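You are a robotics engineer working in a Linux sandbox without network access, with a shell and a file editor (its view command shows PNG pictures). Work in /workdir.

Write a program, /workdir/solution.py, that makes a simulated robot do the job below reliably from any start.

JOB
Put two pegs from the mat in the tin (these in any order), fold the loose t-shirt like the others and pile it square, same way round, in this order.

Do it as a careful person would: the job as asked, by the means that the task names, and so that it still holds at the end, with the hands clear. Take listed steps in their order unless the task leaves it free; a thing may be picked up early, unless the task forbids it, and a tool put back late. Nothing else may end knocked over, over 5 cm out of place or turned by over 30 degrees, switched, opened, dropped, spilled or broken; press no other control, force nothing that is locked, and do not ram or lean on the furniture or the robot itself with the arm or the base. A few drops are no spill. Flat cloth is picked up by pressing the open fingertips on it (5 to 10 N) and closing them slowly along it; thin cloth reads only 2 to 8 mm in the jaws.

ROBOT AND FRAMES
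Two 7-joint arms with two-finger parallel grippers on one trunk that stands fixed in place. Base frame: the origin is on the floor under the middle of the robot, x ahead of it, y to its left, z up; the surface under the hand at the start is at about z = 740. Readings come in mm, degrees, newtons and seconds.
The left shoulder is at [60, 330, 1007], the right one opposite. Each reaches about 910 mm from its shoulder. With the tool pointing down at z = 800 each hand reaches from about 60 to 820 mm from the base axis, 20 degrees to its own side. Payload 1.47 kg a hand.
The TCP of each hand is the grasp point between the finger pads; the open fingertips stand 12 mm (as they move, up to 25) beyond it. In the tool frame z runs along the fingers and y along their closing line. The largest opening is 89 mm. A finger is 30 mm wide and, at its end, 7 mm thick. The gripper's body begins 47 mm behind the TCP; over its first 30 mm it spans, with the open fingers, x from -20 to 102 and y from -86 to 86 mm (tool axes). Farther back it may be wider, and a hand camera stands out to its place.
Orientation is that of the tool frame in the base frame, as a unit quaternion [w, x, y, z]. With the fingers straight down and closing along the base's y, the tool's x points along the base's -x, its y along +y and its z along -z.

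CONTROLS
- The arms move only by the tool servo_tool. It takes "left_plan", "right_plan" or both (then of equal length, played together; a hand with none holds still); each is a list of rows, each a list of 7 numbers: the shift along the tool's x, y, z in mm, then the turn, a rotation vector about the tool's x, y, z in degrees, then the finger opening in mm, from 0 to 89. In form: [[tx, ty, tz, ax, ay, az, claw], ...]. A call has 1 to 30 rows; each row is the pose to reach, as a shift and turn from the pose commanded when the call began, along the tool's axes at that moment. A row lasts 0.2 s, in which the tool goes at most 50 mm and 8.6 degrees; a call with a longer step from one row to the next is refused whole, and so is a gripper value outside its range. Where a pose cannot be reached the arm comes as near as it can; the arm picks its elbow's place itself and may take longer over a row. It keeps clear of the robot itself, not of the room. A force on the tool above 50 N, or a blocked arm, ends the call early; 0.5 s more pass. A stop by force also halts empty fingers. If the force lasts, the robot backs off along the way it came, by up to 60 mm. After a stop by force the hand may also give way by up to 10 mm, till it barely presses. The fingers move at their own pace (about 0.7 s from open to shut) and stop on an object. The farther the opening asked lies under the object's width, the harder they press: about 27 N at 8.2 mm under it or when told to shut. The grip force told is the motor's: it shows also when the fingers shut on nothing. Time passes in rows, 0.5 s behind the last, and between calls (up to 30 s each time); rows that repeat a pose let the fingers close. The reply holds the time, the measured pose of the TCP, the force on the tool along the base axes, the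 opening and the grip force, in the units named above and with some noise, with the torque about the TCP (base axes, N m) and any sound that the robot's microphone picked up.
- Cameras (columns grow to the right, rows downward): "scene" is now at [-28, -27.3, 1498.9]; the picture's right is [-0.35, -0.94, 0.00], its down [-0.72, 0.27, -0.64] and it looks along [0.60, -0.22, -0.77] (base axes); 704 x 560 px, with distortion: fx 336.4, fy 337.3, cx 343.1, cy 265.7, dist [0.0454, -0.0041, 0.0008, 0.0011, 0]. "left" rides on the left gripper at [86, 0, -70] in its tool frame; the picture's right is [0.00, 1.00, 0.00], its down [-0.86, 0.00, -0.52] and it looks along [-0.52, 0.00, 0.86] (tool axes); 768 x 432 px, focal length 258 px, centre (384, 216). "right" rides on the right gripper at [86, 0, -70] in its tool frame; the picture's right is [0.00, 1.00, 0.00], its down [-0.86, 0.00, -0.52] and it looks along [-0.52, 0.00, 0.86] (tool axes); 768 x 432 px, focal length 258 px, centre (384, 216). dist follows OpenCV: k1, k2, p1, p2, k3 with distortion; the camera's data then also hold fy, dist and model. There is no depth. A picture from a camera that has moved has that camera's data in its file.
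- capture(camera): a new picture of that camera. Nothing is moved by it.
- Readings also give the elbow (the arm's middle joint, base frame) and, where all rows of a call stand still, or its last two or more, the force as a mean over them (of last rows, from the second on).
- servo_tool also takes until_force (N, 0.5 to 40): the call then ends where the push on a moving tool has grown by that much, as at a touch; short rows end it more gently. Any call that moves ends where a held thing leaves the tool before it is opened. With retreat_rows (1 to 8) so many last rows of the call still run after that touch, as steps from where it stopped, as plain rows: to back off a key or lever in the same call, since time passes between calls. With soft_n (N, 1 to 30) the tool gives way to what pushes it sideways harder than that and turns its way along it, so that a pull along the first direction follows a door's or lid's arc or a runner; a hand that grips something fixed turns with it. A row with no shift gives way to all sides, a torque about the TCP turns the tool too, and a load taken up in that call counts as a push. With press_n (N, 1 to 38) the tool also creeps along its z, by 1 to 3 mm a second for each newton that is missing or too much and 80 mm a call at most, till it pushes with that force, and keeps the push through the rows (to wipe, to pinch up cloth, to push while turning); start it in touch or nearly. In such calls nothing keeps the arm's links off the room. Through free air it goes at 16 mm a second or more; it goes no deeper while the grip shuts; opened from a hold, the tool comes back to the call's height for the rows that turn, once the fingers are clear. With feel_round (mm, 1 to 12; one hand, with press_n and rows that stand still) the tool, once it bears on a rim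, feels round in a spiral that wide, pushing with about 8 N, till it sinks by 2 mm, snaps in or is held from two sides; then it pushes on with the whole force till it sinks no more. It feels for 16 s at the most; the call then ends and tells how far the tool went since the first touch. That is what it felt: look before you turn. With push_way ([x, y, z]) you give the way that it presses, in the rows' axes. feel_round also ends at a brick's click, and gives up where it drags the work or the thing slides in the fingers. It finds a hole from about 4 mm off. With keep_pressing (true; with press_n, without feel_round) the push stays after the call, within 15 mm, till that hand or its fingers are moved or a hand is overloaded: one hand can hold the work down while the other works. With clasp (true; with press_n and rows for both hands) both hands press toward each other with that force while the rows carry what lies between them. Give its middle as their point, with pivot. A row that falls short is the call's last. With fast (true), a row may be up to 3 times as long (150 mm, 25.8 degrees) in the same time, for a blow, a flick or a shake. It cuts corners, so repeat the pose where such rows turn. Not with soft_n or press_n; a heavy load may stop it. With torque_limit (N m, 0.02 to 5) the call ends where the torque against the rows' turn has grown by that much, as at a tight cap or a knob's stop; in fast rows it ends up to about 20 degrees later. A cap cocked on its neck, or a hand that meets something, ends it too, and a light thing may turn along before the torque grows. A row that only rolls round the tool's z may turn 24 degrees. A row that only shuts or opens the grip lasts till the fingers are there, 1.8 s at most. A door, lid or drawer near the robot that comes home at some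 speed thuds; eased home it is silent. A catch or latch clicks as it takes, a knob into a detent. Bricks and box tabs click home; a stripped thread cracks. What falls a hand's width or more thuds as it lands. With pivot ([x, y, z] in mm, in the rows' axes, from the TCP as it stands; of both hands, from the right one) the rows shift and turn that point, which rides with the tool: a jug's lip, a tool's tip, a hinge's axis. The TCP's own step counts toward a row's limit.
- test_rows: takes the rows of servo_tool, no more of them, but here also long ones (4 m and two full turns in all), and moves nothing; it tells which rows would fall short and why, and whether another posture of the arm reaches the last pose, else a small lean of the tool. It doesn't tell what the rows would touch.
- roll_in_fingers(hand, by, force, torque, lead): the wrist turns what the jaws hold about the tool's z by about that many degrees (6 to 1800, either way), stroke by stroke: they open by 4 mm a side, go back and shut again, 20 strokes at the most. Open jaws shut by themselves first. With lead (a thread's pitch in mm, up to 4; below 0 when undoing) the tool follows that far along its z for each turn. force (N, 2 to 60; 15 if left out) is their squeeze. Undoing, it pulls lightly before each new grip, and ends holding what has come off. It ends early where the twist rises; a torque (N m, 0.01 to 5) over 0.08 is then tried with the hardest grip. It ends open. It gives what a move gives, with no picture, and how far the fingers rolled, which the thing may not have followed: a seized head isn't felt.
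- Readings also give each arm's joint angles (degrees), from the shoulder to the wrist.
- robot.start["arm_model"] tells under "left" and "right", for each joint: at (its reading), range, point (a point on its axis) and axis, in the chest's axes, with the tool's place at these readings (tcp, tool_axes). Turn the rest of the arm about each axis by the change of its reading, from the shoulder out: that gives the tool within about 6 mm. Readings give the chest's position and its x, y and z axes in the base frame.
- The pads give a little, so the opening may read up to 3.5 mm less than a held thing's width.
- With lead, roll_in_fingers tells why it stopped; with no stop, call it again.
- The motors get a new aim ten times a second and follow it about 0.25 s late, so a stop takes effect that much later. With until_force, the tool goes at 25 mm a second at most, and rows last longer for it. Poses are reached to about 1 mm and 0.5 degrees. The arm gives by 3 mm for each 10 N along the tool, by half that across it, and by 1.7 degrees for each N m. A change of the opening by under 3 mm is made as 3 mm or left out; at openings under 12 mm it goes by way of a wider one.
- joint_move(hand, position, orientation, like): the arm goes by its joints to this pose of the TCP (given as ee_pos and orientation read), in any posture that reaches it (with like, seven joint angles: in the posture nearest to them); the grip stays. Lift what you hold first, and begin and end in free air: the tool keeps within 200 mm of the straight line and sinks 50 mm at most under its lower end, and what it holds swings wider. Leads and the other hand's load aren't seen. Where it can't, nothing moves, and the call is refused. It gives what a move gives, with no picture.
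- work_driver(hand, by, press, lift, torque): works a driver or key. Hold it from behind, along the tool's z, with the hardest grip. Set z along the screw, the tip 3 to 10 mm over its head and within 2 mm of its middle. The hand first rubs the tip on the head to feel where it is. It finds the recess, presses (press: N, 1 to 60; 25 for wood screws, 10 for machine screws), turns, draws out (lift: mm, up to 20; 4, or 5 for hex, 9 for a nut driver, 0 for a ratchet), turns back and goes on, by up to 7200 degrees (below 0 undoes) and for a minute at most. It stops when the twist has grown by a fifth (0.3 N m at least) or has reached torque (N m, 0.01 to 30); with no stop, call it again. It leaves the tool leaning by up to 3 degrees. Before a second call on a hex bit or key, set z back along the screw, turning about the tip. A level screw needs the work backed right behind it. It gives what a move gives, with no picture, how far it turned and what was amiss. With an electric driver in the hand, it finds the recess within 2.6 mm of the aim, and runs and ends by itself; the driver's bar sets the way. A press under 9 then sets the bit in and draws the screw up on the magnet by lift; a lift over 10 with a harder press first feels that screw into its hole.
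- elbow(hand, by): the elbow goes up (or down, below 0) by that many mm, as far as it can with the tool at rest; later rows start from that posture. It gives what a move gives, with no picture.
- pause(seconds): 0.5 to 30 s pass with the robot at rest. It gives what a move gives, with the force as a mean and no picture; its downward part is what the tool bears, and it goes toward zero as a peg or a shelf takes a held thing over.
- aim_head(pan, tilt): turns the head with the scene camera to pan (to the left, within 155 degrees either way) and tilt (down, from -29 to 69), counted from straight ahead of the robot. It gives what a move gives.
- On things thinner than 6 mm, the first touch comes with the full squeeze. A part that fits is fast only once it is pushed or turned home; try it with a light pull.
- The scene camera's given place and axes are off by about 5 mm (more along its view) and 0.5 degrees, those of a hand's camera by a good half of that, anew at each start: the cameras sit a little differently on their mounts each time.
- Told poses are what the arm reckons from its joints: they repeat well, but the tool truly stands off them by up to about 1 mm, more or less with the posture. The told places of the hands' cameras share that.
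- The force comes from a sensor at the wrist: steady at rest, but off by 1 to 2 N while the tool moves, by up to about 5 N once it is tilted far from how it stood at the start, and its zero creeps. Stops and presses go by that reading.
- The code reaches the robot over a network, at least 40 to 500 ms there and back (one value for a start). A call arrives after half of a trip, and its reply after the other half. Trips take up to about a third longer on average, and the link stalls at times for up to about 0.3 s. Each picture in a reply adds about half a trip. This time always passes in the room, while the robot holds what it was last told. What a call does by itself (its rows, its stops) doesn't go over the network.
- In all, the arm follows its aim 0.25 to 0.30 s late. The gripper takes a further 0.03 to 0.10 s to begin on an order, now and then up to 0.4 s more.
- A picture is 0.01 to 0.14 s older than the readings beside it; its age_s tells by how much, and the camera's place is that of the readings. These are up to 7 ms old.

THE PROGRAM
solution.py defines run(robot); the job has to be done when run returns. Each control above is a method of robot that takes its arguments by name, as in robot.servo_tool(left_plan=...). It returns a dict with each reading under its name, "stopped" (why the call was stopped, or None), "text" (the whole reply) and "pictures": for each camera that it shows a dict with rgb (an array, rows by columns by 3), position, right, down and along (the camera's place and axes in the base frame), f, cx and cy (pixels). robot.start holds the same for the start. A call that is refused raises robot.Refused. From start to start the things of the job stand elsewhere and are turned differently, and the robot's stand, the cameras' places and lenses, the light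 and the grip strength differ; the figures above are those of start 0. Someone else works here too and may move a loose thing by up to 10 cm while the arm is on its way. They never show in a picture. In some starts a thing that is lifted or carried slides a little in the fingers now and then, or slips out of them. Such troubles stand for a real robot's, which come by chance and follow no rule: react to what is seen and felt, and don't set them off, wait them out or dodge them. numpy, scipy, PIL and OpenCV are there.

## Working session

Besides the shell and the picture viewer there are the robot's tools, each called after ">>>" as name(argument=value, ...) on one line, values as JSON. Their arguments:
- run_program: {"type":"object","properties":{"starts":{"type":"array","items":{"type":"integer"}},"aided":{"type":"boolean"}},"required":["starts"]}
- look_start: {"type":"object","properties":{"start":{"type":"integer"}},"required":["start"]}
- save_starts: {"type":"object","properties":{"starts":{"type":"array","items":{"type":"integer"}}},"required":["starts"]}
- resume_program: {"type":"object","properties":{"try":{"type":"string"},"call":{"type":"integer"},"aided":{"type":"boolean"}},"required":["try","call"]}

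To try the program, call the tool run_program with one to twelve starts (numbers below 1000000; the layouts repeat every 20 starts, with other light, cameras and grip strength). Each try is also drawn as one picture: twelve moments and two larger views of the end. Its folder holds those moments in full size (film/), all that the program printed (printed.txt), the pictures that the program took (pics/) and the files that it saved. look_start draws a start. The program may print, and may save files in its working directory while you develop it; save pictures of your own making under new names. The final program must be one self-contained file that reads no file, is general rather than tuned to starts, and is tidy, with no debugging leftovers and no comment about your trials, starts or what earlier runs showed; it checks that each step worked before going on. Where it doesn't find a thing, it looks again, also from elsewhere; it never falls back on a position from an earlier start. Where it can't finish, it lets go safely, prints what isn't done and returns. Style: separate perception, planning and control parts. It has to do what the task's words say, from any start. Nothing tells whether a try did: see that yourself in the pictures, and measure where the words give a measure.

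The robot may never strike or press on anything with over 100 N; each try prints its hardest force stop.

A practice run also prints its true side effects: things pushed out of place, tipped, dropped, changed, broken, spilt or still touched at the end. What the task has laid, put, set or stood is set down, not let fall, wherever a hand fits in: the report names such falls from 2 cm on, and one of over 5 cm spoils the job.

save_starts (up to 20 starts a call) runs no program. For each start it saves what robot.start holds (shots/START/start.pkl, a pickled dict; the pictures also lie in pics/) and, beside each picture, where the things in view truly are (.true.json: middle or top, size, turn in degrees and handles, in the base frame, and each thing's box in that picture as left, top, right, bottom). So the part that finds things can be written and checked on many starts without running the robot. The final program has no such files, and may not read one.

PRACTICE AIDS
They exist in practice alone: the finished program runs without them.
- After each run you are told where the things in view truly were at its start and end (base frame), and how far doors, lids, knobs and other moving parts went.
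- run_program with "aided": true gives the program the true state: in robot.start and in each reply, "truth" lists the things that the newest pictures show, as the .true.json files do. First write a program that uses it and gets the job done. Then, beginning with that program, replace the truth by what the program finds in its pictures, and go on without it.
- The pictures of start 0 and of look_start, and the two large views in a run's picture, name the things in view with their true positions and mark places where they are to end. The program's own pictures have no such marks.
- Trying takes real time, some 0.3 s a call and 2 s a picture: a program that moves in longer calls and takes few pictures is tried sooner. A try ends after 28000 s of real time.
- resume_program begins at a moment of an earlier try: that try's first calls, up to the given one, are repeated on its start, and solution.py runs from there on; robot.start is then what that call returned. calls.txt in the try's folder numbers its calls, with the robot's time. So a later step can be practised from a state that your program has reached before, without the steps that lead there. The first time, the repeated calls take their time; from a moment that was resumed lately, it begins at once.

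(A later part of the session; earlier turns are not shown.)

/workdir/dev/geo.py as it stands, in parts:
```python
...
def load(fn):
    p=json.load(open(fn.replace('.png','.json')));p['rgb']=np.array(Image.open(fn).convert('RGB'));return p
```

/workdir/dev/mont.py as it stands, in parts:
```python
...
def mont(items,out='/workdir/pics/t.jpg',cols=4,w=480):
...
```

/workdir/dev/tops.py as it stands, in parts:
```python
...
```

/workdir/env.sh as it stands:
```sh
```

```bash
. /workdir/env.sh; cat dev/ex.py; cat dev/fake.py; cat dev/tops.py dev/mont.py dev/geo.py; cat solution.py
```

```text
import os,time,json,traceback
from base import *
from PIL import Image
class X(Arms):
    def __init__(s,robot):
        super().__init__(robot);s.t0=time.time();s.f=open('log.txt','a',buffering=1);s.n=0
        s.start=int(os.getcwd().split('start')[-1].split('_')[0]) if 'start' in os.getcwd() else 0
        s.truth=None;s.shot={}
    def log(s,*a): print(f'[{time.time()-s.t0:.0f}|{s.reply["time"]}]',*a,file=s.f)
    def shirt(s,r=None):
        for t in (r or s.reply).get('truth',[]):
            if t['name']=='green t-shirt': s.truth=t
        return s.truth
    def move(s,legs,tag='',**o):
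        r=super().move(legs,**o);t=s.shirt()
        hs=[h for h in HANDS if any(h in l for l in (legs if isinstance(legs,list) else [legs]))]
        s.log(tag,*[f"{h[0]} {np.round(s.state(h)[:6]).astype(int).tolist()} gap {s.gap(h)} F {s.force(h).tolist()} q {[round(q) for q in r[h+'_joint angles']]};" for h in hs],(r['stopped'] or '')[:60],*[l[:160] for l in r['text'].split('\n') if 'reach' in l or 'sound' in l or 'left the' in l])
        return r
    def snap(s,cam,tag):
        p=s.picture(cam);t=s.shirt(s.shot);s.n+=1
        Image.fromarray(p['rgb']).save(f'v{s.n:02d}_{tag}.png')
        json.dump({**{k:(v.tolist() if hasattr(v,'tolist') else v) for k,v in p.items() if k!='rgb'},'truth':t,'L':s.state('left').tolist(),'R':s.state('right').tolist()},open(f'v{s.n:02d}_{tag}.json','w'))
        if t: s.log('snap',s.n,tag,np.array(t['own_corners']+[t['neck']]).astype(int).tolist(),t['lies_open'],t['top_z'])
        return p
    def pinch(s,picks,w=40,z=TABLE_Z,press=7,clear=80):
        """picks {hand:(xy,closing heading)}"""
        up={};dn={}
        for h,(xy,cl) in picks.items():
            lean=reach_lean(h,at(xy,z+25));a=np.linalg.norm(lean)
            if a>0: cl=heading(lean)+90 if a>12 else cl
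            yaw=jaw_yaw(h,xy,cl,s.state(h)[3]);m=tool_matrix(yaw,lean)
            low=max(abs(m[2,0])*15+abs(m[2,1])*(w/2+7),0)
            p=at(xy,z+7+low)-m[:,2]*tip_length(w)
            if a>12: p[:2]+=unit(lean)*8
            up[h]=dict(p=p+[0,0,clear],yaw=yaw,lean=lean,claw=w);dn[h]=dict(p=p+[0,0,4])
        s.move([up,{'rows':1}],'over',fast=True)
        s.move([dn],'down')
        s.move([{**{h:{} for h in picks},'rows':3},{**{h:dict(claw=0) for h in picks},'rows':3}],'pinch',press_n=press)
    def release(s,hands,w=30,up=70):
        s.move([{h:dict(claw=w) for h in hands},{h:dict(p=s.position(h)+[0,0,up]) for h in hands}],'release')
    def look(s,tag):
        s.move([{'right':dict(p=s.position('right')*[1,1,0]+[0,0,930]),'left':dict(p=s.position('left')*[1,1,0]+[0,0,max(930,s.position('left')[2])])},
                {'right':dict(p=[450,-400,1200],yaw=0,lean=[31,0],claw=89),'left':dict(p=[420,30,1000],lean=[0,0],claw=89)},{'rows':1}],'look',fast=True)
        p=s.snap('right',tag)
        m=green(top_view(p,748))&(GRID[...,1]>-640)
        return ndimage.binary_fill_holes(largest(m))
    def hang_length(s,h):
        p=s.snap('scene','hang');top=s.position(h)
        m=green(p['rgb']);v,u=np.nonzero(m);d=rays(p,np.c_[u,v]);o=top-p['position']
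        k=(d[:,:2]@o[:2])/(d[:,:2]**2).sum(1);P=d*k[:,None]-o
        ok=np.linalg.norm(P[:,:2],axis=1)<130
        L=-np.percentile(P[ok,2],0.3) if ok.sum()>50 else 0
        s.log('hang',L,'true',top[2]-min(c[2] for c in s.truth['own_corners']));return L
    def stretch(s,d0,c,z,n=3):
        def pose(d): return {h:dict(p=np.array([c[0],c[1]+sg*d/2,z]),lean='auto') for h,sg in(('left',1),('right',-1))}
        s.move(pose(d0),'raise')
        d=d0
        for i in range(9):
            T=(s.force('right')[1]-s.force('left')[1])/2
            if T>1.0: break
            d+=25 if T<0.35 else 10
            s.move(pose(d),'stretch')
        s.log('stretched',d);return d
    def lay(s,d,L,mode,yc=-400,xe=330):
        def pose(x,z,**k): return {**{h:dict(p=np.array([x,yc+sg*d/2,z]),lean='auto') for h,sg in(('left',1),('right',-1))},**k}
        z0=TABLE_Z+25
        if mode=='drag':
            s.move([pose(min(xe+L,670),z0+L+10),pose(min(xe+L,670)-30,z0+L*0.75),pose(xe+60,z0+40),pose(xe,z0+15)],'lay',)
        elif mode=='fling':
            s.move([pose(370,z0+L+20),{'rows':2}],'ready')
            s.move([pose(500,z0+L+20),pose(630,z0+L),pose(650,z0+L-70),pose(580,z0+L*0.5),pose(480,z0+L*0.2),pose(400,z0+30),pose(xe,z0+15),{'rows':1}],'fling',fast=True)
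        elif mode=='away':
            s.move([pose(270,z0+L+20),pose(270,z0+L-100),pose(450,z0+120),pose(680,z0+25)],'lay away')
def main(robot,fn):
    x=X(robot)
    try: fn(x)
    except Exception: x.log(traceback.format_exc());print(traceback.format_exc()[-300:])
def e1(x):
    k=x.start%12
    x.swing_to('left',[420,60,1050],-45,[0,0]);x.swing_to('right',[450,-400,1150],0,[31,0]);x.log(x.reply['text'])
    m=x.look('heap');c=GRID[m].mean(0)
    t=x.truth;top=np.array([542,-347.]) if t['centre'][0]>515 else np.array([488,-403.])
    top=top+way(k*30)*[0,20,35][k%3]
    x.move([{'right':dict(p=at(top,920),yaw=0,lean=[0,0],claw=45)},{'right':dict(p=at(top,[835,815,800][k%3]))},{'right':dict(claw=0)}],'grab')
    x.move([{'right':dict(p=at(top,950))},{'right':dict(p=[420,-260,1250],yaw=-30)}],'lift')
    L=x.hang_length('right')
    d=unit([0.45,-1])
    s0=np.array([420,-260.])
    x.move([{'right':dict(p=at(s0,740+L))},{'right':dict(p=at(s0+d*L*0.75,800+L*0.1))},{'right':dict(p=at(s0+d*min(L*0.95,340),785))}],'lay1')
    held=x.position('right')[:2];x.release(['right'])
    m=x.look('laid1');P=GRID[m];tip=P[np.argmax(np.linalg.norm(P-held,axis=1))]
    inw=unit(P[np.linalg.norm(P-tip,axis=1)<50].mean(0)-tip)
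    x.pinch({'right':(tip+inw*20,heading(inw)+90)})
    x.move([{'right':dict(p=at(tip,900))},{'right':dict(p=[420,-260,1320],yaw=-90,lean='auto')}],'lift2')
    L=x.hang_length('right')
    x.move([{'right':dict(p=[440,-270,740+L])},{'right':dict(p=[470,-560,740+L-270],lean=[0,0]),'left':dict(p=[430,-170,960],yaw=-60,lean=way(-60)*25,claw=89)}],'lay2')
    p=x.snap('left','tip')
    m=largest(green(top_view(p,748))&(GRID[...,1]>-480));P=GRID[m];held=x.position('right')[:2]
    tip=P[np.argmax(np.linalg.norm(P-held,axis=1))];inw=unit(P[np.linalg.norm(P-tip,axis=1)<50].mean(0)-tip)
    x.pinch({'left':(tip+inw*20,heading(inw)+90)})
    mode=['drag','fling'][k%2]
    x.move({'left':dict(p=x.position('left')+[0,30,200]),'right':dict(p=x.position('right')+[0,0,50])},'up')
    d=x.stretch(400,[450,-380],1180);x.snap('scene','pair')
    x.lay(d-10,330,mode);x.release(HANDS);m=x.look('pair')
    for stage,idx,d0,L in (('sleeves',(2,3),400,400),('hem',(0,1),240,420)):
        oc=np.array(x.truth['own_corners'])[list(idx),:2];oc=oc[np.argsort(-oc[:,1])];P=GRID[m];picks={}
        for h,c in zip(HANDS,oc):
            near=P[np.linalg.norm(P-c,axis=1)<50]
            inw=unit(near.mean(0)-c) if len(near) else np.zeros(2)
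            picks[h]=(c+inw*20,heading(inw)+90)
        x.log(picks)
        x.pinch({'left':picks['left']});x.move({'left':dict(p=x.position('left')+[0,20,20])})
        x.pinch({'right':picks['right']})
        x.move({h:dict(p=x.position(h)+[0,0,150]) for h in HANDS},'up')
        d=x.stretch(d0,[450,-380],1220);x.snap('scene',stage)
        x.lay(d-10,L,'away' if stage=='hem' and k%4==0 else mode);x.release(HANDS);m=x.look(stage)
import pickle,numpy as np,json,os,sys
from scipy.spatial.transform import Rotation as Rot
from lib import Arm
class Fake:
    """kinematic stand-in that only checks the rows"""
    class Refused(Exception): pass
    def __init__(s,n=0):
        s.start=pickle.load(open(f'/workdir/shots/{n}/start.pkl','rb'));s.start['truth']=json.load(open(f'/workdir/shots/{n}/pics/000_right.true.json'))['things']
        s.d=dict(s.start);s.A={h:Arm(s.start['arm_model'][h]) for h in('left','right')}
    def setp(s,h,p,R,q0=None):
        q,e=s.A[h].ik(p,R,s.d[h+'_joint angles'] if q0 is None else q0,60)
        if e>3: s.d['text']+=f'\n{h} out of reach {e:.0f} at {p.round()}'
        x,y,z,w=Rot.from_matrix(R).as_quat();s.d[h+'_ee_pos']=list(p);s.d[h+'_orientation']=[w,x,y,z];s.d[h+'_joint angles']=list(q)
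    def servo_tool(s,left_plan=None,right_plan=None,**k):
        s.d=dict(s.d);s.d['text']='';sc=3 if k.get('fast') else 1
        for h,pl in(('left',left_plan),('right',right_plan)):
            if pl is None: continue
            assert 1<=len(pl)<=30
            w,x,y,z=s.d[h+'_orientation'];R=Rot.from_quat([x,y,z,w]).as_matrix();p=np.array(s.d[h+'_ee_pos']);pr=np.zeros(7)
            for r in np.array(pl):
                assert np.linalg.norm(r[:3]-pr[:3])<=50*sc,(r,pr)
                assert np.degrees((Rot.from_rotvec(r[3:6],degrees=True)*Rot.from_rotvec(pr[3:6],degrees=True).inv()).magnitude())<=8.6*sc,(r,pr)
                s.setp(h,p+R@r[:3],R@Rot.from_rotvec(r[3:6],degrees=True).as_matrix());pr=r
            s.d[h+'_finger_gap']=max(3,r[6])
        s.d['time']=round(s.d['time']+0.7+0.2*len(left_plan or right_plan),1);return s.d
    def joint_move(s,hand,position,orientation,like=None):
        s.d=dict(s.d);w,x,y,z=orientation;s.setp(hand,np.array(position),Rot.from_quat([x,y,z,w]).as_matrix(),like);return s.d
    def capture(s,camera): return s.start
import sys,glob,json
from base import *
from geo import load
from mont import mont
def crop(p,z=748,marks=True):
    t=top_view(p,z)
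    if marks and p.get('truth'):
        for c,l in zip(p['truth']['own_corners']+[p['truth']['neck']],'HHSSN'):
            u,v=to_cells(c[:2]).astype(int);cv2.circle(t,(u,v),2,(255,0,255),-1);cv2.putText(t,l,(u+3,v-3),0,0.4,(255,255,255),1)
    return t[85:385,175:525]
if __name__=='__main__':
    it=[]
    for f in sys.argv[3:]:
        p=load(f);lab=f.split('start')[-1].replace('.png','')
        it.append((lab,crop(p) if 'dist' not in p else p['rgb'][:420,110:600]))
    mont(it,cols=int(sys.argv[1]),w=int(sys.argv[2]))
import sys,cv2,numpy as np
from PIL import Image
def mont(items,out='/workdir/pics/t.jpg',cols=4,w=480):
    ims=[]
    for it in items:
        lab,im=it if isinstance(it,tuple) else (it.replace('/workdir/','').replace('runs/','').replace('pics/',''),it)
        if isinstance(im,str): im=np.array(Image.open(im).convert('RGB'))
        im=cv2.resize(im,(w,int(im.shape[0]*w/im.shape[1])),interpolation=cv2.INTER_AREA if im.shape[1]>w else cv2.INTER_CUBIC)
        cv2.putText(im,lab,(3,12),0,0.42,(0,0,0),3);cv2.putText(im,lab,(3,12),0,0.42,(255,255,0),1);ims.append(im)
    rows=[]
    for i in range(0,len(ims),cols):
        r=ims[i:i+cols];h=max(a.shape[0] for a in r);R=np.zeros((h,w*cols,3),np.uint8)
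        for j,a in enumerate(r): R[:a.shape[0],j*w:(j+1)*w]=a
        rows.append(R)
    Image.fromarray(np.vstack(rows)).save(out,quality=88)
if __name__=='__main__':
    mont(sys.argv[3:],cols=int(sys.argv[1]),w=int(sys.argv[2]))
import numpy as np, cv2, pickle, json
from PIL import Image
def cam_project(p,P):
    P=np.asarray(P,float)
    d=P-np.asarray(p['position'])
    x=d@np.asarray(p['right']);y=d@np.asarray(p['down']);z=d@np.asarray(p['along'])
    z=np.where(z<1,np.nan,z)
    x=x/z;y=y/z
    if 'dist' in p:
        k1,k2,p1,p2,k3=p['dist'];r2=x*x+y*y
        k=1+k1*r2+k2*r2*r2+k3*r2**3
        x,y=x*k+2*p1*x*y+p2*(r2+2*x*x),y*k+p1*(r2+2*y*y)+2*p2*x*y
        x=np.where(r2>4,np.nan,x)
    return np.stack([x*p['f']+p['cx'],y*p.get('fy',p['f'])+p['cy']],-1)
def top(p,z=740,xr=(150,1000),yr=(-1100,900),res=1.5):
    xs=np.arange(xr[1],xr[0],-res);ys=np.arange(yr[1],yr[0],-res)
    X,Y=np.meshgrid(xs,ys,indexing='ij')
    uv=np.nan_to_num(cam_project(p,np.stack([X,Y,np.full_like(X,z)],-1)),nan=-10).astype(np.float32)
    return cv2.remap(np.ascontiguousarray(p['rgb']),uv[...,0],uv[...,1],cv2.INTER_LINEAR)
def grid(im,xr=(150,1000),yr=(-1100,900),res=1.5,step=100):
    im=im.copy()
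    for x in range(int(np.ceil(xr[0]/step)*step),int(xr[1]),step):
        r=int((xr[1]-x)/res);cv2.line(im,(0,r),(12,r),(255,255,0),1);cv2.putText(im,str(x),(14,r+4),0,0.4,(255,255,0),1)
        for y in range(int(np.ceil(yr[0]/step)*step),int(yr[1]),step):
            c=int((yr[1]-y)/res);cv2.circle(im,(c,r),1,(255,255,0),-1)
    for y in range(int(np.ceil(yr[0]/step)*step),int(yr[1]),step):
        c=int((yr[1]-y)/res);cv2.putText(im,str(y),(c-15,12),0,0.4,(255,255,0),1)
    return im
def load(fn):
    p=json.load(open(fn.replace('.png','.json')));p['rgb']=np.array(Image.open(fn).convert('RGB'));return p
import sys
def run(robot):
    sys.path.insert(0,'/workdir/dev')
    import ex
    ex.main(robot,ex.e1)
```

```bash
. /workdir/env.sh; ls runs/005_start3 runs/005_start4; cat runs/005_start3/log.txt | cut -c1-260; cat shots/0/pics/000_right.true.json
```

```text
runs/005_start3:
calls.txt
film
film.png
log.txt
pics
printed.txt
solution.py
v01_heap.json
v01_heap.png
v02_hang.json
v02_hang.png
v03_laid1.json
v03_laid1.png
v04_hang.json
v04_hang.png
v05_tip.json
v05_tip.png
v06_pair.json
v06_pair.png
v07_pair.json
v07_pair.png
v08_sleeves.json
v08_sleeves.png
v09_sleeves.json
v09_sleeves.png
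v10_hem.json
v10_hem.png
v11_hem.json
v11_hem.png

runs/005_start4:
calls.txt
film
film.png
log.txt
pics
printed.txt
solution.py
v01_heap.json
v01_heap.png
v02_hang.json
v02_hang.png
v03_laid1.json
v03_laid1.png
v04_hang.json
v04_hang.png
v05_tip.json
v05_tip.png
v06_pair.json
v06_pair.png
v07_pair.json
v07_pair.png
v08_sleeves.json
v08_sleeves.png
v09_sleeves.json
v09_sleeves.png
v10_hem.json
v10_hem.png
v11_hem.json
v11_hem.png
[11|7.9] time: 7.9
left_ee_pos: [419.8, 59.4, 1049.5]
left_orientation: [0.0, 0.923, -0.384, -0.001]
left_ft_force: [0.0, 0.0, 0.0]
left_ft_torque: [0.0, 0.0, 0.0]
left_finger_gap: 88.8
left_grasp_force: 0.1
left_joint angles: [28.8, -5.7, 7.7, 109.5, 0.8, 76.2, -9.0]
left_elbow: [76.7, 313.0, 1303.9]
right_ee_pos: [449.8, -400.0, 1150.2]
right_orientation: [0.0, 0.964, -0.001, 0.266]
right_ft_force: [-0.3, 0.1, -0.6]
right_ft_torque: [-0.02, -0.1, 0.01]
right_finger_gap: 88.8
right_grasp_force: 0.0
right_joint angles: [-13.8, -38.3, 0.1, 132.0, 8.5, 56.5, -16.4]
right_elbow: [-76.0, -295.9, 1268.9]
chest position: [-0.2, -0.0, 1007.0]
chest axes: [[1.0, 0.0, 0.0], [0.0, 1.0, 0.0001], [0.0, -0.0001, 1.0]]
head pan, tilt: [-23.0, 52.0]
[15|9.6] look l [420, 30, 1001, -45, 0, 0] gap 88.8 F [0.1, 0.0, -0.1] q [30, -2, 10, 113, 0, 68, -6]; r [450, -400, 1200, 0, 31, 0] gap 88.8 F [-0.5, 0.1, -0.3] q [-14, -36, 0, 123, 8, 63, -16]; 
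[16|9.6] snap 1 heap [[443, -360, 742], [519, -342, 741], [541, -463, 741], [463, -292, 743], [615, -418, 741]] 0.17 867.0
[212|17.8] grab r [541, -346, 835, 0, 0, 0] gap 6.0 F [0.1, 0.0, 0.2] q [-11, 13, 10, 124, -3, 43, 0]; 
[263|20.6] lift r [420, -261, 1252, -30, 0, 0] gap 4.8 F [-0.1, 0.0, -0.1] q [-9, -11, 16, 80, 3, 111, 38]; 
[266|20.6] snap 2 hang [[394, -302, 962], [358, -238, 1051], [443, -279, 987], [347, -238, 940], [486, -265, 1019]] 0.11 1246.0
[266|20.6] hang 403.48707651670327 true 311.5
[330|24.9] lay1 r [559, -571, 785, -30, 0, 0] gap 4.8 F [-0.2, 0.4, 0.9] q [-25, 30, 0, 108, 0, 42, 4]; 
[349|26.4] release r [559, -571, 854, -30, 0, 0] gap 29.6 F [-0.2, -0.1, 0.0] q [-25, 23, -1, 106, 0, 51, 4]; 
[354|28.8] look l [420, 30, 1000, -45, 0, 0] gap 88.8 F [-0.1, 0.0, 0.0] q [30, -1, 10, 113, 0, 68, -6]; r [450, -400, 1199, 0, 31, 0] gap 88.4 F [-0.5, 0.1, -0.1] q [-19, -36, 4, 122, 11, 64, -18]; 
[355|28.8] snap 3 laid1 [[436, -434, 741], [453, -452, 784], [516, -425, 741], [382, -344, 748], [556, -420, 745]] 0.25 791.0
[358|30.8] over r [387, -357, 849, -40, 0, 0] gap 39.6 F [0.0, 0.0, 0.0] q [-28, -18, 24, 155, 11, 42, 27]; 
[372|32.6] down r [388, -357, 772, -40, 0, 0] gap 39.6 F [0.0, -0.1, 0.1] q [-30, -2, 26, 158, 2, 23, 33]; 
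[480|39.8] pinch r [389, -357, 767, -40, 0, 0] gap 5.2 F [-0.4, -0.7, 7.3] q [-30, 0, 26, 158, 0, 22, 36]; 
[539|43.0] lift2 r [420, -264, 1318, -90, 3, 1] gap 3.2 F [0.0, 0.0, -0.7] q [-34, -3, 41, 58, 4, 122, 98]; 
[542|43.0] snap 4 hang [[412, -192, 936], [397, -251, 757], [484, -313, 797], [421, -249, 1298], [457, -214, 1042]] 0.12 1308.0
[542|43.0] hang 592.5373312927182 true 560.8
[581|46.2] lay2 l [430, -170, 960, -60, 13, -22] gap 88.8 F [-0.2, 0.5, 0.1] q [38, 15, 16, 110, -2, 31, -6]; r [468, -561, 1063, -90, 0, 0] gap 3.2 F [0.2, -0.1, -0.5] q [-52, -2, 22, 104, 1, 78, 60]; 
[583|46.2] snap 5 tip [[504, -417, 752], [405, -262, 742], [496, -402, 741], [468, -546, 1043], [523, -521, 792]] 0.24 1054.0
[602|48.1] over l [409, -283, 850, -84, 1, -2] gap 40.0 F [0.0, 0.1, 0.0] q [52, 56, 16, 55, -14, 68, -18]; 
[614|49.2] down l [410, -282, 774, -84, 1, -2] gap 40.0 F [-0.1, 0.0, 0.1] q [52, 60, 15, 59, -15, 60, -17]; 
[707|56.4] pinch l [411, -285, 767, -84, 2, -3] gap 4.0 F [-0.2, 0.7, 7.0] q [52, 62, 15, 58, -16, 59, -17]; 
[730|58.1] up l [410, -254, 962, -84, 1, -2] gap 3.6 F [0.0, -0.1, 0.3] q [50, 46, 17, 54, -13, 79, -20]; r [469, -560, 1114, -90, 0, 0] gap 3.2 F [-0.2, 0.3, -0.5] q [-52, -1, 22, 94, 0, 87, 60]; 
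[751|59.9] raise l [450, -180, 1179, -84, 12, -17] gap 3.6 F [-0.3, 0.4, 0.0] q [39, 22, 19, 62, -8, 77, -28]; r [450, -580, 1179, -90, 0, 0] gap 3.2 F [0.0, 0.1, -0.3] q [-52, 1, 20, 80, 0, 98, 58]; 
[759|60.7] stretch l [449, -168, 1180, -84, 12, -14] gap 3.6 F [-0.1, 0.2, -0.3] q [40, 22, 19, 60, -9, 81, -28]; r [450, -593, 1180, -90, 0, 0] gap 3.2 F [0.1, 0.6, -0.5] q [-52, 3, 19, 78, -1, 99, 57]; 
[768|61.5] stretch l [451, -155, 1180, -84, 11, -14] gap 3.6 F [-0.1, 0.1, -0.4] q [38, 20, 19, 62, -8, 81, -29]; r [450, -605, 1180, -90, 0, 0] gap 3.2 F [0.1, 0.2, -0.3] q [-53, 5, 19, 76, -1, 100, 56]; 
[779|62.3] stretch l [451, -142, 1179, -84, 10, -12] gap 3.6 F [-0.2, -0.1, -0.4] q [38, 20, 19, 61, -8, 84, -30]; r [451, -617, 1180, -90, 0, 0] gap 3.2 F [0.1, 0.6, -0.5] q [-53, 7, 18, 74, -2, 100, 55]; 
[792|63.6] stretch l [450, -137, 1181, -84, 10, -12] gap 2.4 F [0.0, -0.3, -0.4] q [37, 20, 19, 61, -7, 85, -30]; r [450, -622, 1180, -90, 0, 0] gap 3.2 F [-0.1, 0.6, -0.4] q [-53, 7, 18, 74, -2, 99, 54]; 
[799|64.4] stretch l [450, -132, 1179, -84, 9, -12] gap 2.4 F [-0.1, -0.4, -0.2] q [36, 19, 18, 63, -6, 84, -31]; r [450, -628, 1180, -90, 0, 0] gap 3.2 F [0.1, 0.7, -0.7] q [-53, 8, 18, 72, -2, 100, 54]; 
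[808|65.3] stretch l [450, -128, 1181, -84, 8, -9] gap 2.4 F [0.0, -0.5, -0.6] q [38, 22, 18, 56, -8, 90, -30]; r [450, -632, 1181, -90, 0, 0] gap 3.2 F [-0.1, 1.0, -0.5] q [-53, 9, 18, 71, -2, 100, 54]; 
[815|66.1] stretch l [450, -122, 1179, -84, 8, -9] gap 2.4 F [-0.3, -1.0, -0.4] q [37, 21, 18, 59, -7, 89, -31]; r [450, -638, 1179, -90, 0, 0] gap 3.2 F [0.1, 1.1, -0.5] q [-53, 9, 18, 71, -3, 100, 53]; 
[815|66.1] stretched 515
[818|66.1] snap 6 pair [[489, -358, 951], [452, -110, 1152], [433, -284, 829], [449, -623, 1159], [470, -547, 916]] 0.16 1170.0
[836|68.1] ready l [370, -148, 1116, -84, 0, 0] gap 2.4 F [0.2, -0.6, -0.4] q [43, 23, 20, 64, -8, 95, -22]; r [370, -652, 1115, -90, 0, 0] gap 3.2 F [0.1, 0.7, -0.4] q [-58, -6, 12, 99, 1, 87, 43]; 
[873|70.5] fling l [330, -147, 780, -84, 0, 0] gap 2.4 F [0.2, -0.6, 0.0] q [44, 31, 18, 110, -14, 41, -14]; r [330, -651, 780, -90, 0, 0] gap 3.2 F [0.1, 0.2, 0.6] q [-67, 11, 17, 139, -6, 31, 44]; 
[886|71.9] release l [330, -146, 848, -84, 0, 0] gap 30.4 F [0.0, 0.1, -0.3] q [42, 24, 20, 108, -10, 50, -16]; r [330, -650, 850, -90, 0, 0] gap 30.0 F [-0.2, -0.1, -0.7] q [-67, 1, 17, 137, 0, 42, 40]; 
[896|74.7] look l [421, 28, 1001, -84, 0, 0] gap 88.8 F [-0.1, -0.1, 0.0] q [26, -1, 14, 112, 0, 69, -44]; r [449, -401, 1199, 0, 31, 0] gap 88.8 F [-0.5, 0.1, -0.6] q [-40, -38, 16, 122, 24, 68, -28]; 
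[897|74.7] snap 7 pair [[528, -387, 758], [329, -145, 747], [505, -327, 741], [328, -638, 767], [562, -572, 742]] 0.58 775.0
[898|74.7] {'left': (array([ 500.05036852, -346.377852  ]), -14.328534608315763), 'right': (array([ 340.77685209, -622.61325081]), 140.2944305303376)}
[900|76.8] over l [499, -343, 852, -57, 16, -25] gap 39.6 F [-0.3, 0.4, 0.4] q [52, 58, 8, 60, -10, 33, 5]; 
[905|77.9] down l [499, -345, 778, -57, 16, -25] gap 39.6 F [-0.4, 0.5, 0.3] q [53, 66, 7, 58, -10, 27, 5]; 
[984|85.3] pinch l [504, -352, 773, -57, 16, -25] gap 4.8 F [-1.6, 1.5, 6.5] q [53, 69, 7, 53, -10, 28, 5]; 
[996|86.2]  l [503, -330, 785, -57, 16, -25] gap 4.4 F [-0.4, 0.0, 0.4] q [52, 62, 7, 64, -10, 24, 5]; 
[1021|88.4] over r [343, -622, 849, 51, 0, 0] gap 39.6 F [-0.1, 0.0, 0.0] q [-42, -1, -4, 140, 0, 41, -97]; 
[1033|89.5] down r [341, -624, 774, 51, 0, 0] gap 39.6 F [0.4, -0.2, 0.2] q [-42, 10, -4, 142, 2, 28, -98]; 
[1148|96.9] pinch r [343, -625, 769, 51, 0, -1] gap 6.8 F [1.1, -0.6, 7.0] q [-42, 11, -4, 142, 2, 26, -98]; 
[1173|98.5] up l [503, -330, 936, -57, 16, -25] gap 4.4 F [-0.5, 0.1, 0.0] q [51, 50, 9, 60, -9, 40, 3]; r [342, -624, 916, 50, 0, 0] gap 6.4 F [0.0, 0.4, -0.3] q [-41, -8, -6, 135, -1, 53, -96]; 
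[1212|100.7] raise l [450, -180, 1221, -57, 16, -21] gap 0.0 F [-0.5, 0.7, 0.5] q [44, 18, 12, 62, -5, 73, -2]; r [450, -580, 1220, 50, 0, 0] gap 6.0 F [-0.3, 0.0, -0.7] q [-33, 6, 0, 68, 0, 107, -83]; stopped in row 7 (left hand): the held thing left the tool
[1227|102.2] stretch l [450, -169, 1220, -57, 15, -19] gap 0.0 F [-0.3, 0.3, 0.2] q [44, 19, 12, 59, -5, 78, -2]; r [450, -592, 1220, 50, 0, 0] gap 6.0 F [-0.2, 0.2, -0.7] q [-33, 7, 0, 65, 0, 107, -84]; 
[1236|103.0] stretch l [450, -155, 1219, -57, 15, -19] gap 0.0 F [-0.3, 0.4, 0.1] q [43, 16, 11, 64, -4, 77, -4]; r [450, -605, 1220, 50, 0, 0] gap 6.0 F [-0.3, 0.0, -0.9] q [-34, 9, -1, 63, 0, 108, -86]; 
[1244|103.9] stretch l [449, -142, 1222, -56, 14, -16] gap 0.0 F [-0.3, 0.3, 0.2] q [43, 17, 11, 60, -4, 82, -4]; r [450, -617, 1220, 50, 0, 0] gap 6.0 F [-0.4, 0.4, -1.0] q [-35, 11, -2, 60, 0, 108, -87]; 
[1253|104.9] stretch l [450, -130, 1220, -57, 11, -14] gap 0.0 F [-0.2, 0.2, 0.0] q [42, 19, 11, 56, -4, 87, -5]; r [451, -630, 1220, 50, 0, 0] gap 6.0 F [-0.2, 0.1, -1.1] q [-36, 14, -2, 57, 0, 110, -88]; 
[1262|105.9] stretch l [450, -117, 1220, -57, 12, -13] gap 0.0 F [0.0, 0.4, 0.0] q [41, 16, 11, 60, -4, 86, -6]; r [450, -643, 1220, 50, 3, -2] gap 6.0 F [-0.1, -0.1, -1.1] q [-37, 11, -3, 61, 1, 105, -90]; 
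[1271|106.9] stretch l [450, -106, 1220, -56, 10, -11] gap 0.0 F [-0.2, 0.3, 0.4] q [41, 18, 11, 56, -4, 91, -6]; r [450, -655, 1219, 50, 2, -2] gap 6.0 F [-0.2, 0.0, -0.9] q [-38, 14, -3, 58, 1, 106, -91]; 
[1280|107.8] stretch l [450, -92, 1220, -57, 10, -11] gap 0.0 F [-0.2, 0.4, 0.3] q [40, 16, 10, 60, -3, 90, -8]; r [450, -668, 1220, 50, 4, -4] gap 6.0 F [-0.3, -0.1, -1.0] q [-38, 11, -4, 62, 0, 101, -92]; 
[1297|109.6] stretch l [451, -79, 1220, -57, 8, -9] gap 0.0 F [-0.1, 0.3, 0.1] q [39, 17, 10, 56, -3, 95, -9]; r [450, -680, 1220, 51, 5, -4] gap 6.0 F [-0.1, 0.1, -1.0] q [-39, 13, -4, 59, 1, 101, -93]; 
[1306|110.5] stretch l [450, -67, 1220, -57, 8, -8] gap 0.0 F [-0.1, 0.1, 0.1] q [38, 14, 10, 60, -3, 94, -10]; r [450, -693, 1220, 51, 6, -6] gap 6.0 F [-0.2, 0.1, -1.2] q [-40, 12, -4, 62, 1, 98, -94]; 
[1306|110.5] stretched 625
[1309|110.5] snap 8 sleeves [[498, -634, 881], [369, -608, 741], [469, -645, 742], [452, -695, 1214], [390, -713, 951]] 0.11 1224.0
[1326|112.3] ready l [370, -92, 1185, -57, 0, 0] gap 0.0 F [0.1, 0.1, 0.1] q [44, 16, 13, 60, -4, 103, -1]; r [370, -707, 1184, 50, 0, 0] gap 6.0 F [0.0, 0.3, -1.1] q [-44, 7, -8, 72, 1, 101, -102]; 
[1379|115.0] fling l [329, -91, 780, -57, 0, 0] gap 0.0 F [0.0, 0.0, -0.3] q [47, 23, 10, 122, -7, 36, 6]; r [330, -708, 781, 50, 0, 0] gap 6.0 F [-0.4, 0.1, 1.4] q [-48, 17, -6, 130, 4, 33, -107]; 
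[1397|116.6] release l [329, -91, 850, -57, 0, 0] gap 30.0 F [0.0, 0.0, -0.2] q [46, 15, 12, 119, -4, 46, 4]; r [330, -708, 850, 50, 0, 0] gap 30.0 F [-0.1, 0.0, -0.2] q [-47, 8, -7, 128, 2, 44, -106]; 
[1408|118.3] look l [421, 30, 1000, -56, 0, 0] gap 88.8 F [0.1, 0.0, -0.2] q [35, -1, 5, 112, 0, 69, -17]; r [452, -400, 1199, 0, 31, 0] gap 88.8 F [-0.3, 0.2, -0.3] q [-42, -38, 17, 121, 25, 68, -29]; 
[1410|118.3] snap 9 sleeves [[569, -636, 774], [397, -630, 742], [458, -630, 741], [322, -699, 780], [535, -770, 826]] 0.22 845.0
[1410|118.3] {'left': (array([ 416.9877327 , -629.29961323]), 92.00687063774737), 'right': (array([ 551.95829916, -625.53193272]), 238.43917943910037)}
[1413|121.2] over l [413, -476, 881, -67, 17, -44] gap 49.6 F [-0.7, 0.7, 0.0] q [65, 81, 7, 24, -4, 29, -1];  left hand out of reach, approached as far as the arm can: row 4 (row 4: the arm is stretched; short by 13.0 mm and 1.0 degrees)
[1415|122.5] down l [413, -476, 882, -67, 16, -44] gap 39.6 F [-0.7, 0.8, 0.2] q [64, 80, 7, 24, -4, 29, -2];  left hand out of reach, approached as far as the arm can: row 1 (row 1: the arm is stretched; short by 44.0 mm and 0.0 degrees)
[1416|123.3] pinch l [413, -476, 881, -67, 16, -44] gap 39.6 F [-0.6, 0.8, 0.3] q [64, 81, 7, 24, -4, 29, -2];  left hand out of reach, approached as far as the arm can: row 1 (row 1: the arm is stretched; short by 0.0 mm and 0.0 degrees)
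[1418|124.6]  l [413, -458, 901, -67, 16, -44] gap 0.0 F [-0.6, 0.7, 0.5] q [62, 65, 7, 49, -4, 19, -2]; 
[1427|126.1] over r [552, -627, 850, -32, 0, 0] gap 40.0 F [-0.2, 0.1, 0.2] q [-47, 28, 19, 101, -11, 53, 8]; 
[1450|127.1] down r [553, -627, 780, -32, 1, -1] gap 42.4 F [-1.2, -0.9, 9.4] q [-47, 35, 18, 103, -15, 44, 11]; 
[1512|129.7] pinch r [554, -623, 776, -32, 0, 0] gap 22.0 F [0.1, 2.1, 7.2] q [-46, 36, 18, 103, -15, 44, 11]; 
[1540|131.4] up l [414, -457, 1012, -67, 16, -44] gap 0.0 F [-0.6, 0.7, 0.5] q [62, 61, 8, 39, -4, 34, -2]; r [552, -625, 883, -32, 0, 0] gap 0.0 F [-0.2, 0.3, -0.2] q [-47, 26, 19, 99, -10, 57, 8]; stopped in row 4 (right hand): the held thing left the tool; 
[1546|134.3] raise l [450, -260, 1221, -67, 20, -30] gap 0.0 F [-0.5, 0.7, 0.3] q [52, 25, 7, 57, -4, 62, -9]; r [450, -500, 1219, -32, 0, 0] gap 0.0 F [0.0, 0.1, -0.2] q [-45, -3, 20, 78, 1, 105, 7]; 
[1548|135.9] stretch l [450, -248, 1220, -67, 20, -30] gap 0.0 F [-0.4, 0.5, 0.2] q [51, 22, 7, 61, -4, 61, -10]; r [450, -513, 1221, -32, 0, 0] gap 0.0 F [-0.1, 0.1, -0.4] q [-45, -2, 20, 76, 1, 105, 6]; 
[1550|136.7] stretch l [450, -235, 1220, -67, 18, -27] gap 0.0 F [-0.4, 0.5, 0.2] q [51, 23, 7, 58, -3, 66, -10]; r [449, -524, 1220, -32, 0, 0] gap 0.0 F [-0.2, 0.5, -0.2] q [-46, 0, 19, 74, 0, 106, 5]; 
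[1551|137.5] stretch l [450, -223, 1220, -67, 19, -27] gap 0.0 F [-0.4, 0.5, 0.2] q [50, 20, 7, 63, -3, 64, -11]; r [451, -538, 1220, -32, 0, 0] gap 0.0 F [-0.2, 0.1, -0.4] q [-46, 2, 18, 73, 0, 106, 4]; 
[1552|138.3] stretch l [450, -210, 1220, -67, 18, -24] gap 0.0 F [-0.4, 0.5, 0.3] q [50, 20, 7, 61, -4, 69, -11]; r [450, -549, 1220, -32, 0, 0] gap 0.0 F [-0.2, 0.3, -0.2] q [-46, 2, 18, 72, -1, 106, 3]; 
[1554|139.1] stretch l [451, -198, 1220, -67, 16, -22] gap 0.0 F [-0.5, 0.7, 0.4] q [49, 22, 7, 57, -3, 75, -12]; r [450, -563, 1220, -32, 0, 0] gap 0.0 F [-0.1, 0.2, -0.2] q [-47, 4, 17, 70, -1, 106, 2]; 
[1556|140.0] stretch l [449, -184, 1221, -67, 16, -21] gap 0.0 F [-0.3, 0.6, 0.3] q [48, 19, 7, 61, -3, 74, -13]; r [450, -575, 1220, -32, 0, 0] gap 0.0 F [-0.2, 0.1, -0.3] q [-47, 5, 16, 68, -1, 106, 1]; 
[1558|141.2] stretch l [450, -173, 1219, -67, 15, -19] gap 0.0 F [-0.3, 0.4, 0.3] q [48, 20, 6, 58, -3, 78, -14]; r [450, -588, 1220, -32, 0, 0] gap 0.0 F [0.0, 0.0, -0.3] q [-47, 8, 16, 65, -2, 108, 0]; 
[1559|142.0] stretch l [451, -160, 1220, -67, 15, -19] gap 0.0 F [-0.4, 0.2, 0.5] q [47, 17, 6, 62, -2, 77, -15]; r [450, -600, 1220, -32, 0, 0] gap 0.0 F [0.3, 0.4, -0.3] q [-48, 8, 16, 64, -3, 107, -1]; 
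[1560|142.8] stretch l [450, -148, 1221, -67, 14, -16] gap 0.0 F [0.0, 0.4, 0.9] q [47, 19, 6, 57, -3, 83, -15]; r [450, -612, 1221, -32, 0, 0] gap 0.0 F [0.0, 0.5, 0.5] q [-48, 10, 15, 61, -3, 108, -2]; 
[1560|142.8] stretched 465
[1562|142.8] snap 10 hem [[575, -624, 754], [399, -629, 742], [459, -631, 741], [319, -681, 764], [550, -756, 812]] 0.22 829.0
[1564|144.6] ready l [369, -172, 1204, -67, 8, -13] gap 0.0 F [-0.2, 0.3, -0.2] q [52, 17, 9, 61, -3, 87, -7]; r [370, -628, 1204, -32, 0, 0] gap 0.0 F [0.3, 0.0, -0.5] q [-54, -3, 10, 81, 1, 103, -12]; 
[1571|147.3] fling l [329, -173, 780, -67, 0, 0] gap 0.0 F [0.0, 0.1, -0.2] q [57, 33, 5, 104, -4, 43, -2]; r [330, -628, 780, -32, 0, 0] gap 0.0 F [-0.2, 0.2, -0.4] q [-63, 8, 15, 143, -4, 29, -13]; 
[1577|149.7] release l [329, -172, 850, -67, 0, 0] gap 30.0 F [0.0, 0.0, -0.1] q [56, 26, 6, 102, -4, 52, -3]; r [330, -627, 851, -32, 0, 0] gap 30.0 F [-0.2, 0.2, -0.3] q [-63, -2, 15, 141, 1, 42, -17]; 
[1580|152.0] look l [421, 30, 999, -67, 0, 0] gap 88.8 F [-0.1, 0.1, -0.1] q [41, -1, -1, 113, 0, 68, -27]; r [451, -399, 1198, 0, 31, 0] gap 88.8 F [-0.6, 0.2, -0.6] q [-45, -39, 19, 122, 27, 69, -30]; 
[1582|152.0] snap 11 hem [[575, -624, 754], [399, -629, 742], [459, -631, 741], [319, -681, 764], [550, -756, 812]] 0.22 829.0
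{"time_s": 0.0, "things": [{"name": "peg", "centre": [510.0, -32.0, 756.0], "size": [74.0, 18.0, 16.0], "yaw": -74.0, "tilt": 0, "foot_top_z": [748.0, 764.0], "box": [589, 173, 656, 199]}, {"name": "tin", "top": [620.0, -28.0, 752.0], "size": [110.0, 110.0], "yaw": -88.0}, {"name": "peg", "centre": [450.0, -35.0, 756.0], "size": [74.0, 18.0, 16.0], "yaw": -99.0, "tilt": 0, "foot_top_z": [748.0, 764.0], "box": [609, 137, 676, 158]}, {"name": "green t-shirt", "centre": [524.0, -365.0, 775.0], "corners": [[415.0, -297.0, 744.0], [496.0, -465.0, 746.0], [622.0, -431.0, 750.0], [562.0, -280.0, 750.0]], "top_z": 867.0, "own_corners": [[443.0, -360.0, 742.0], [519.0, -342.0, 741.0], [541.0, -463.0, 741.0], [463.0, -292.0, 743.0]], "lies_open": 0.17, "neck": [615.0, -418.0, 741.0], "box": [313, 114, 454, 272]}, {"name": "mat", "centre": [550.0, -31.0, 744.0], "size": [140.0, 280.0, 8.0], "yaw": -88.0, "tilt": 0, "foot_top_z": [740.0, 748.0], "box": [534, 109, 706, 276]}, {"name": "tin", "centre": [620.0, -28.0, 768.0], "size": [120.0, 120.0, 40.0], "yaw": -88.0, "tilt": 0, "foot_top_z": [748.0, 788.0], "box": [546, 215, 662, 289]}]}
```

View /workdir/start0/pics/000_scene.png

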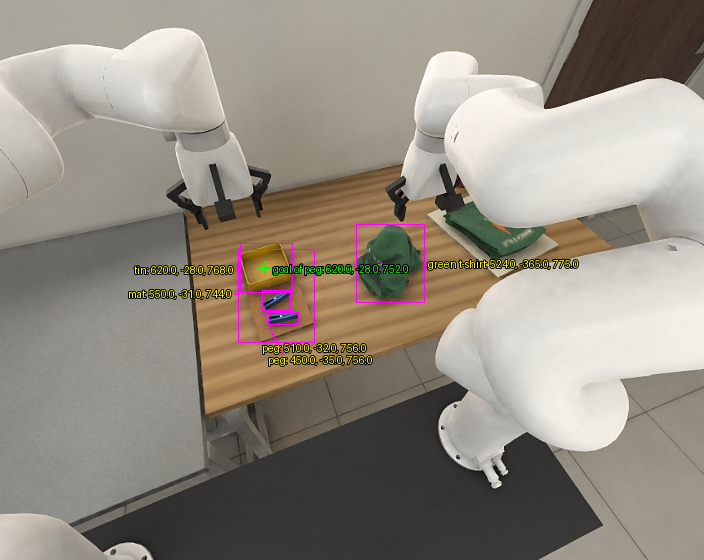

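```bash
. /workdir/env.sh; python3 dev/tops.py 3 520 runs/005_start*/v07_pair.png
```

```text
(no output)
```

View /workdir/pics/t.jpg

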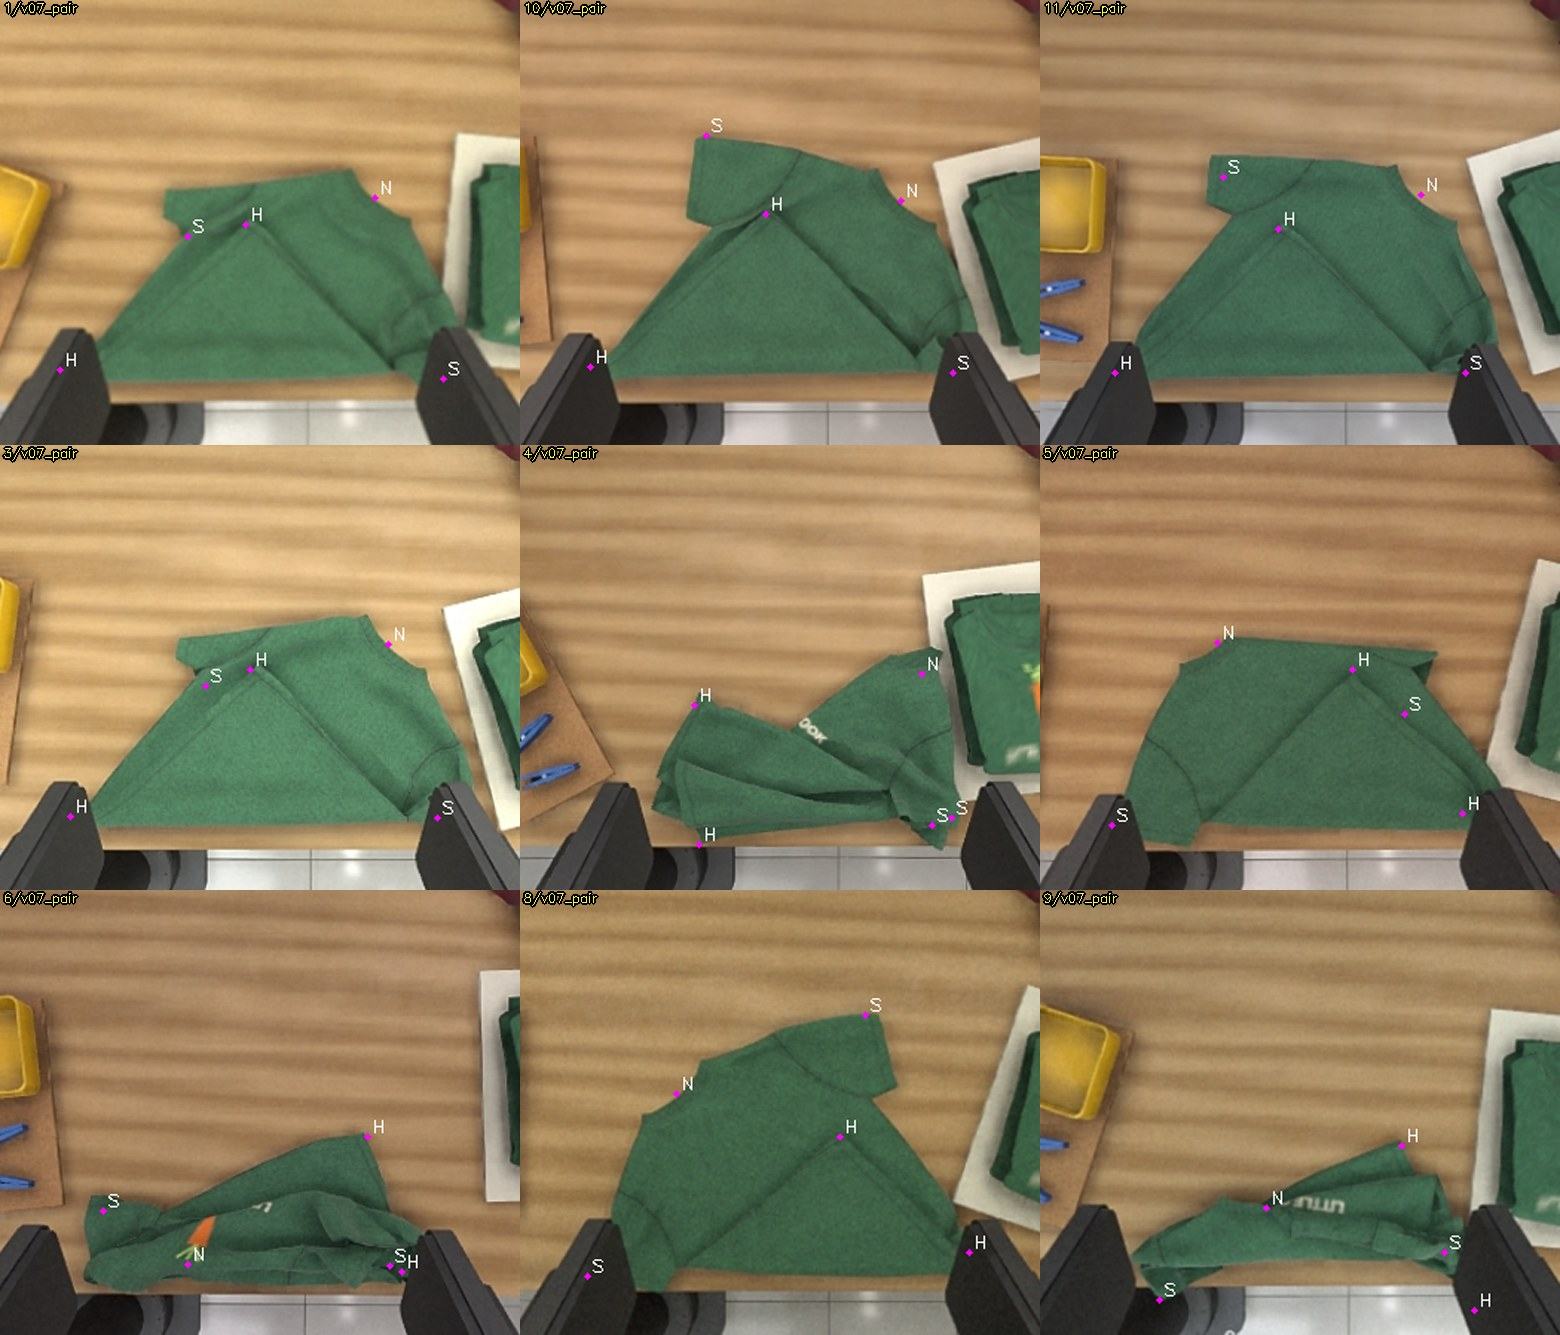

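```bash
. /workdir/env.sh; cat runs/004_start0/solution.py | head -70; python3 - <<'E'
from base import *
from geo import load
from mont import mont
import tops
it=[]
for s in (1,4,10,6):
    p=load(f'runs/005_start{s}/v01_heap.png');t=tops.crop(p,742);it.append((str(s),t[70:230,80:260]))
for s in (1,8,10,4):
    p=load(f'runs/005_start{s}/v05_tip.png');it.append((str(s),p['rgb'][:,150:620]))
for s in (1,8,10,4):
    p=load(f'runs/005_start{s}/v06_pair.png');it.append((str(s),p['rgb'][:420,110:600]))
mont(it,cols=4,w=400)
E
```

```text
import os,sys,time
def run(robot):
    sys.path.insert(0,'/workdir/dev')
    from lib import Bot,tool,np
    start=int(os.getcwd().split('start')[-1])
    now=time.time();open(f'/workdir/stamps/{start}','w').write(str(now))
    first=min(float(open('/workdir/stamps/'+f).read() or now) for f in os.listdir('/workdir/stamps'))
    print('began',round(now-first))
    if now-first>200: return
    b=Bot(robot)
    def shirt(r=None):
        for t in (r or b.last)['truth']:
            if 'shirt' in t['name']: return t
    def tell(tag):
        t=shirt();print(tag,round(time.time()-now),b.last['time'],b.last['right_ee_pos'],b.last['right_finger_gap'],b.last['right_ft_force'],b.last['stopped'],t and (t['own_corners'],t['neck'],t['lies_open']))
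    t=shirt();oc=np.array(t['own_corners']);c=np.array(t['centre'])
    k=[0,1,2,3,5,10,11,12,16,17,19,4].index(start)
    v=k%4
    if v==3: p=np.array([542,-347,845.]) if start!=4 else np.array([488,-403,845.])
    else: p=oc[[2,3,0][v]].copy()
    w=[40,25,60][k//4]
    d=p-c;yaw=np.degrees(np.arctan2(d[1],d[0]))
    yaw=(yaw+135)%180-135
    if yaw>20: yaw=20
    b.go(right=dict(p=[p[0],p[1],900],R=tool(yaw),c=w),left=dict(p=[480,60,1100],R=tool(-90,20,-90)));b.note('above')
    if v==3:
        b.go(right=dict(p=p));b.go(right=dict(c=0,n=1))
    else:
        b.go(right=dict(p=[p[0],p[1],780]));tell('near')
        b.go(right=dict(p=[p[0],p[1],745],step=10),until_force=5);tell('touch')
        b.go(right=dict(c=0,n=3),press_n=7)
    tell('shut')
    b.go(right=[dict(p=[p[0],p[1],900]),dict(p=[400,-350,1330])]);tell('up')
    b.cap('scene');b.cap('left');print(shirt(b.lastcap))
    b.go(right=[dict(p=[450,-350,1250]),dict(p=[600,-350,1150]),dict(p=[650,-350,1050]),dict(p=[500,-450,850]),dict(p=[350,-550,790])]);tell('laid')
    b.cap('left');print(shirt(b.lastcap))
    b.note('end','right')
```

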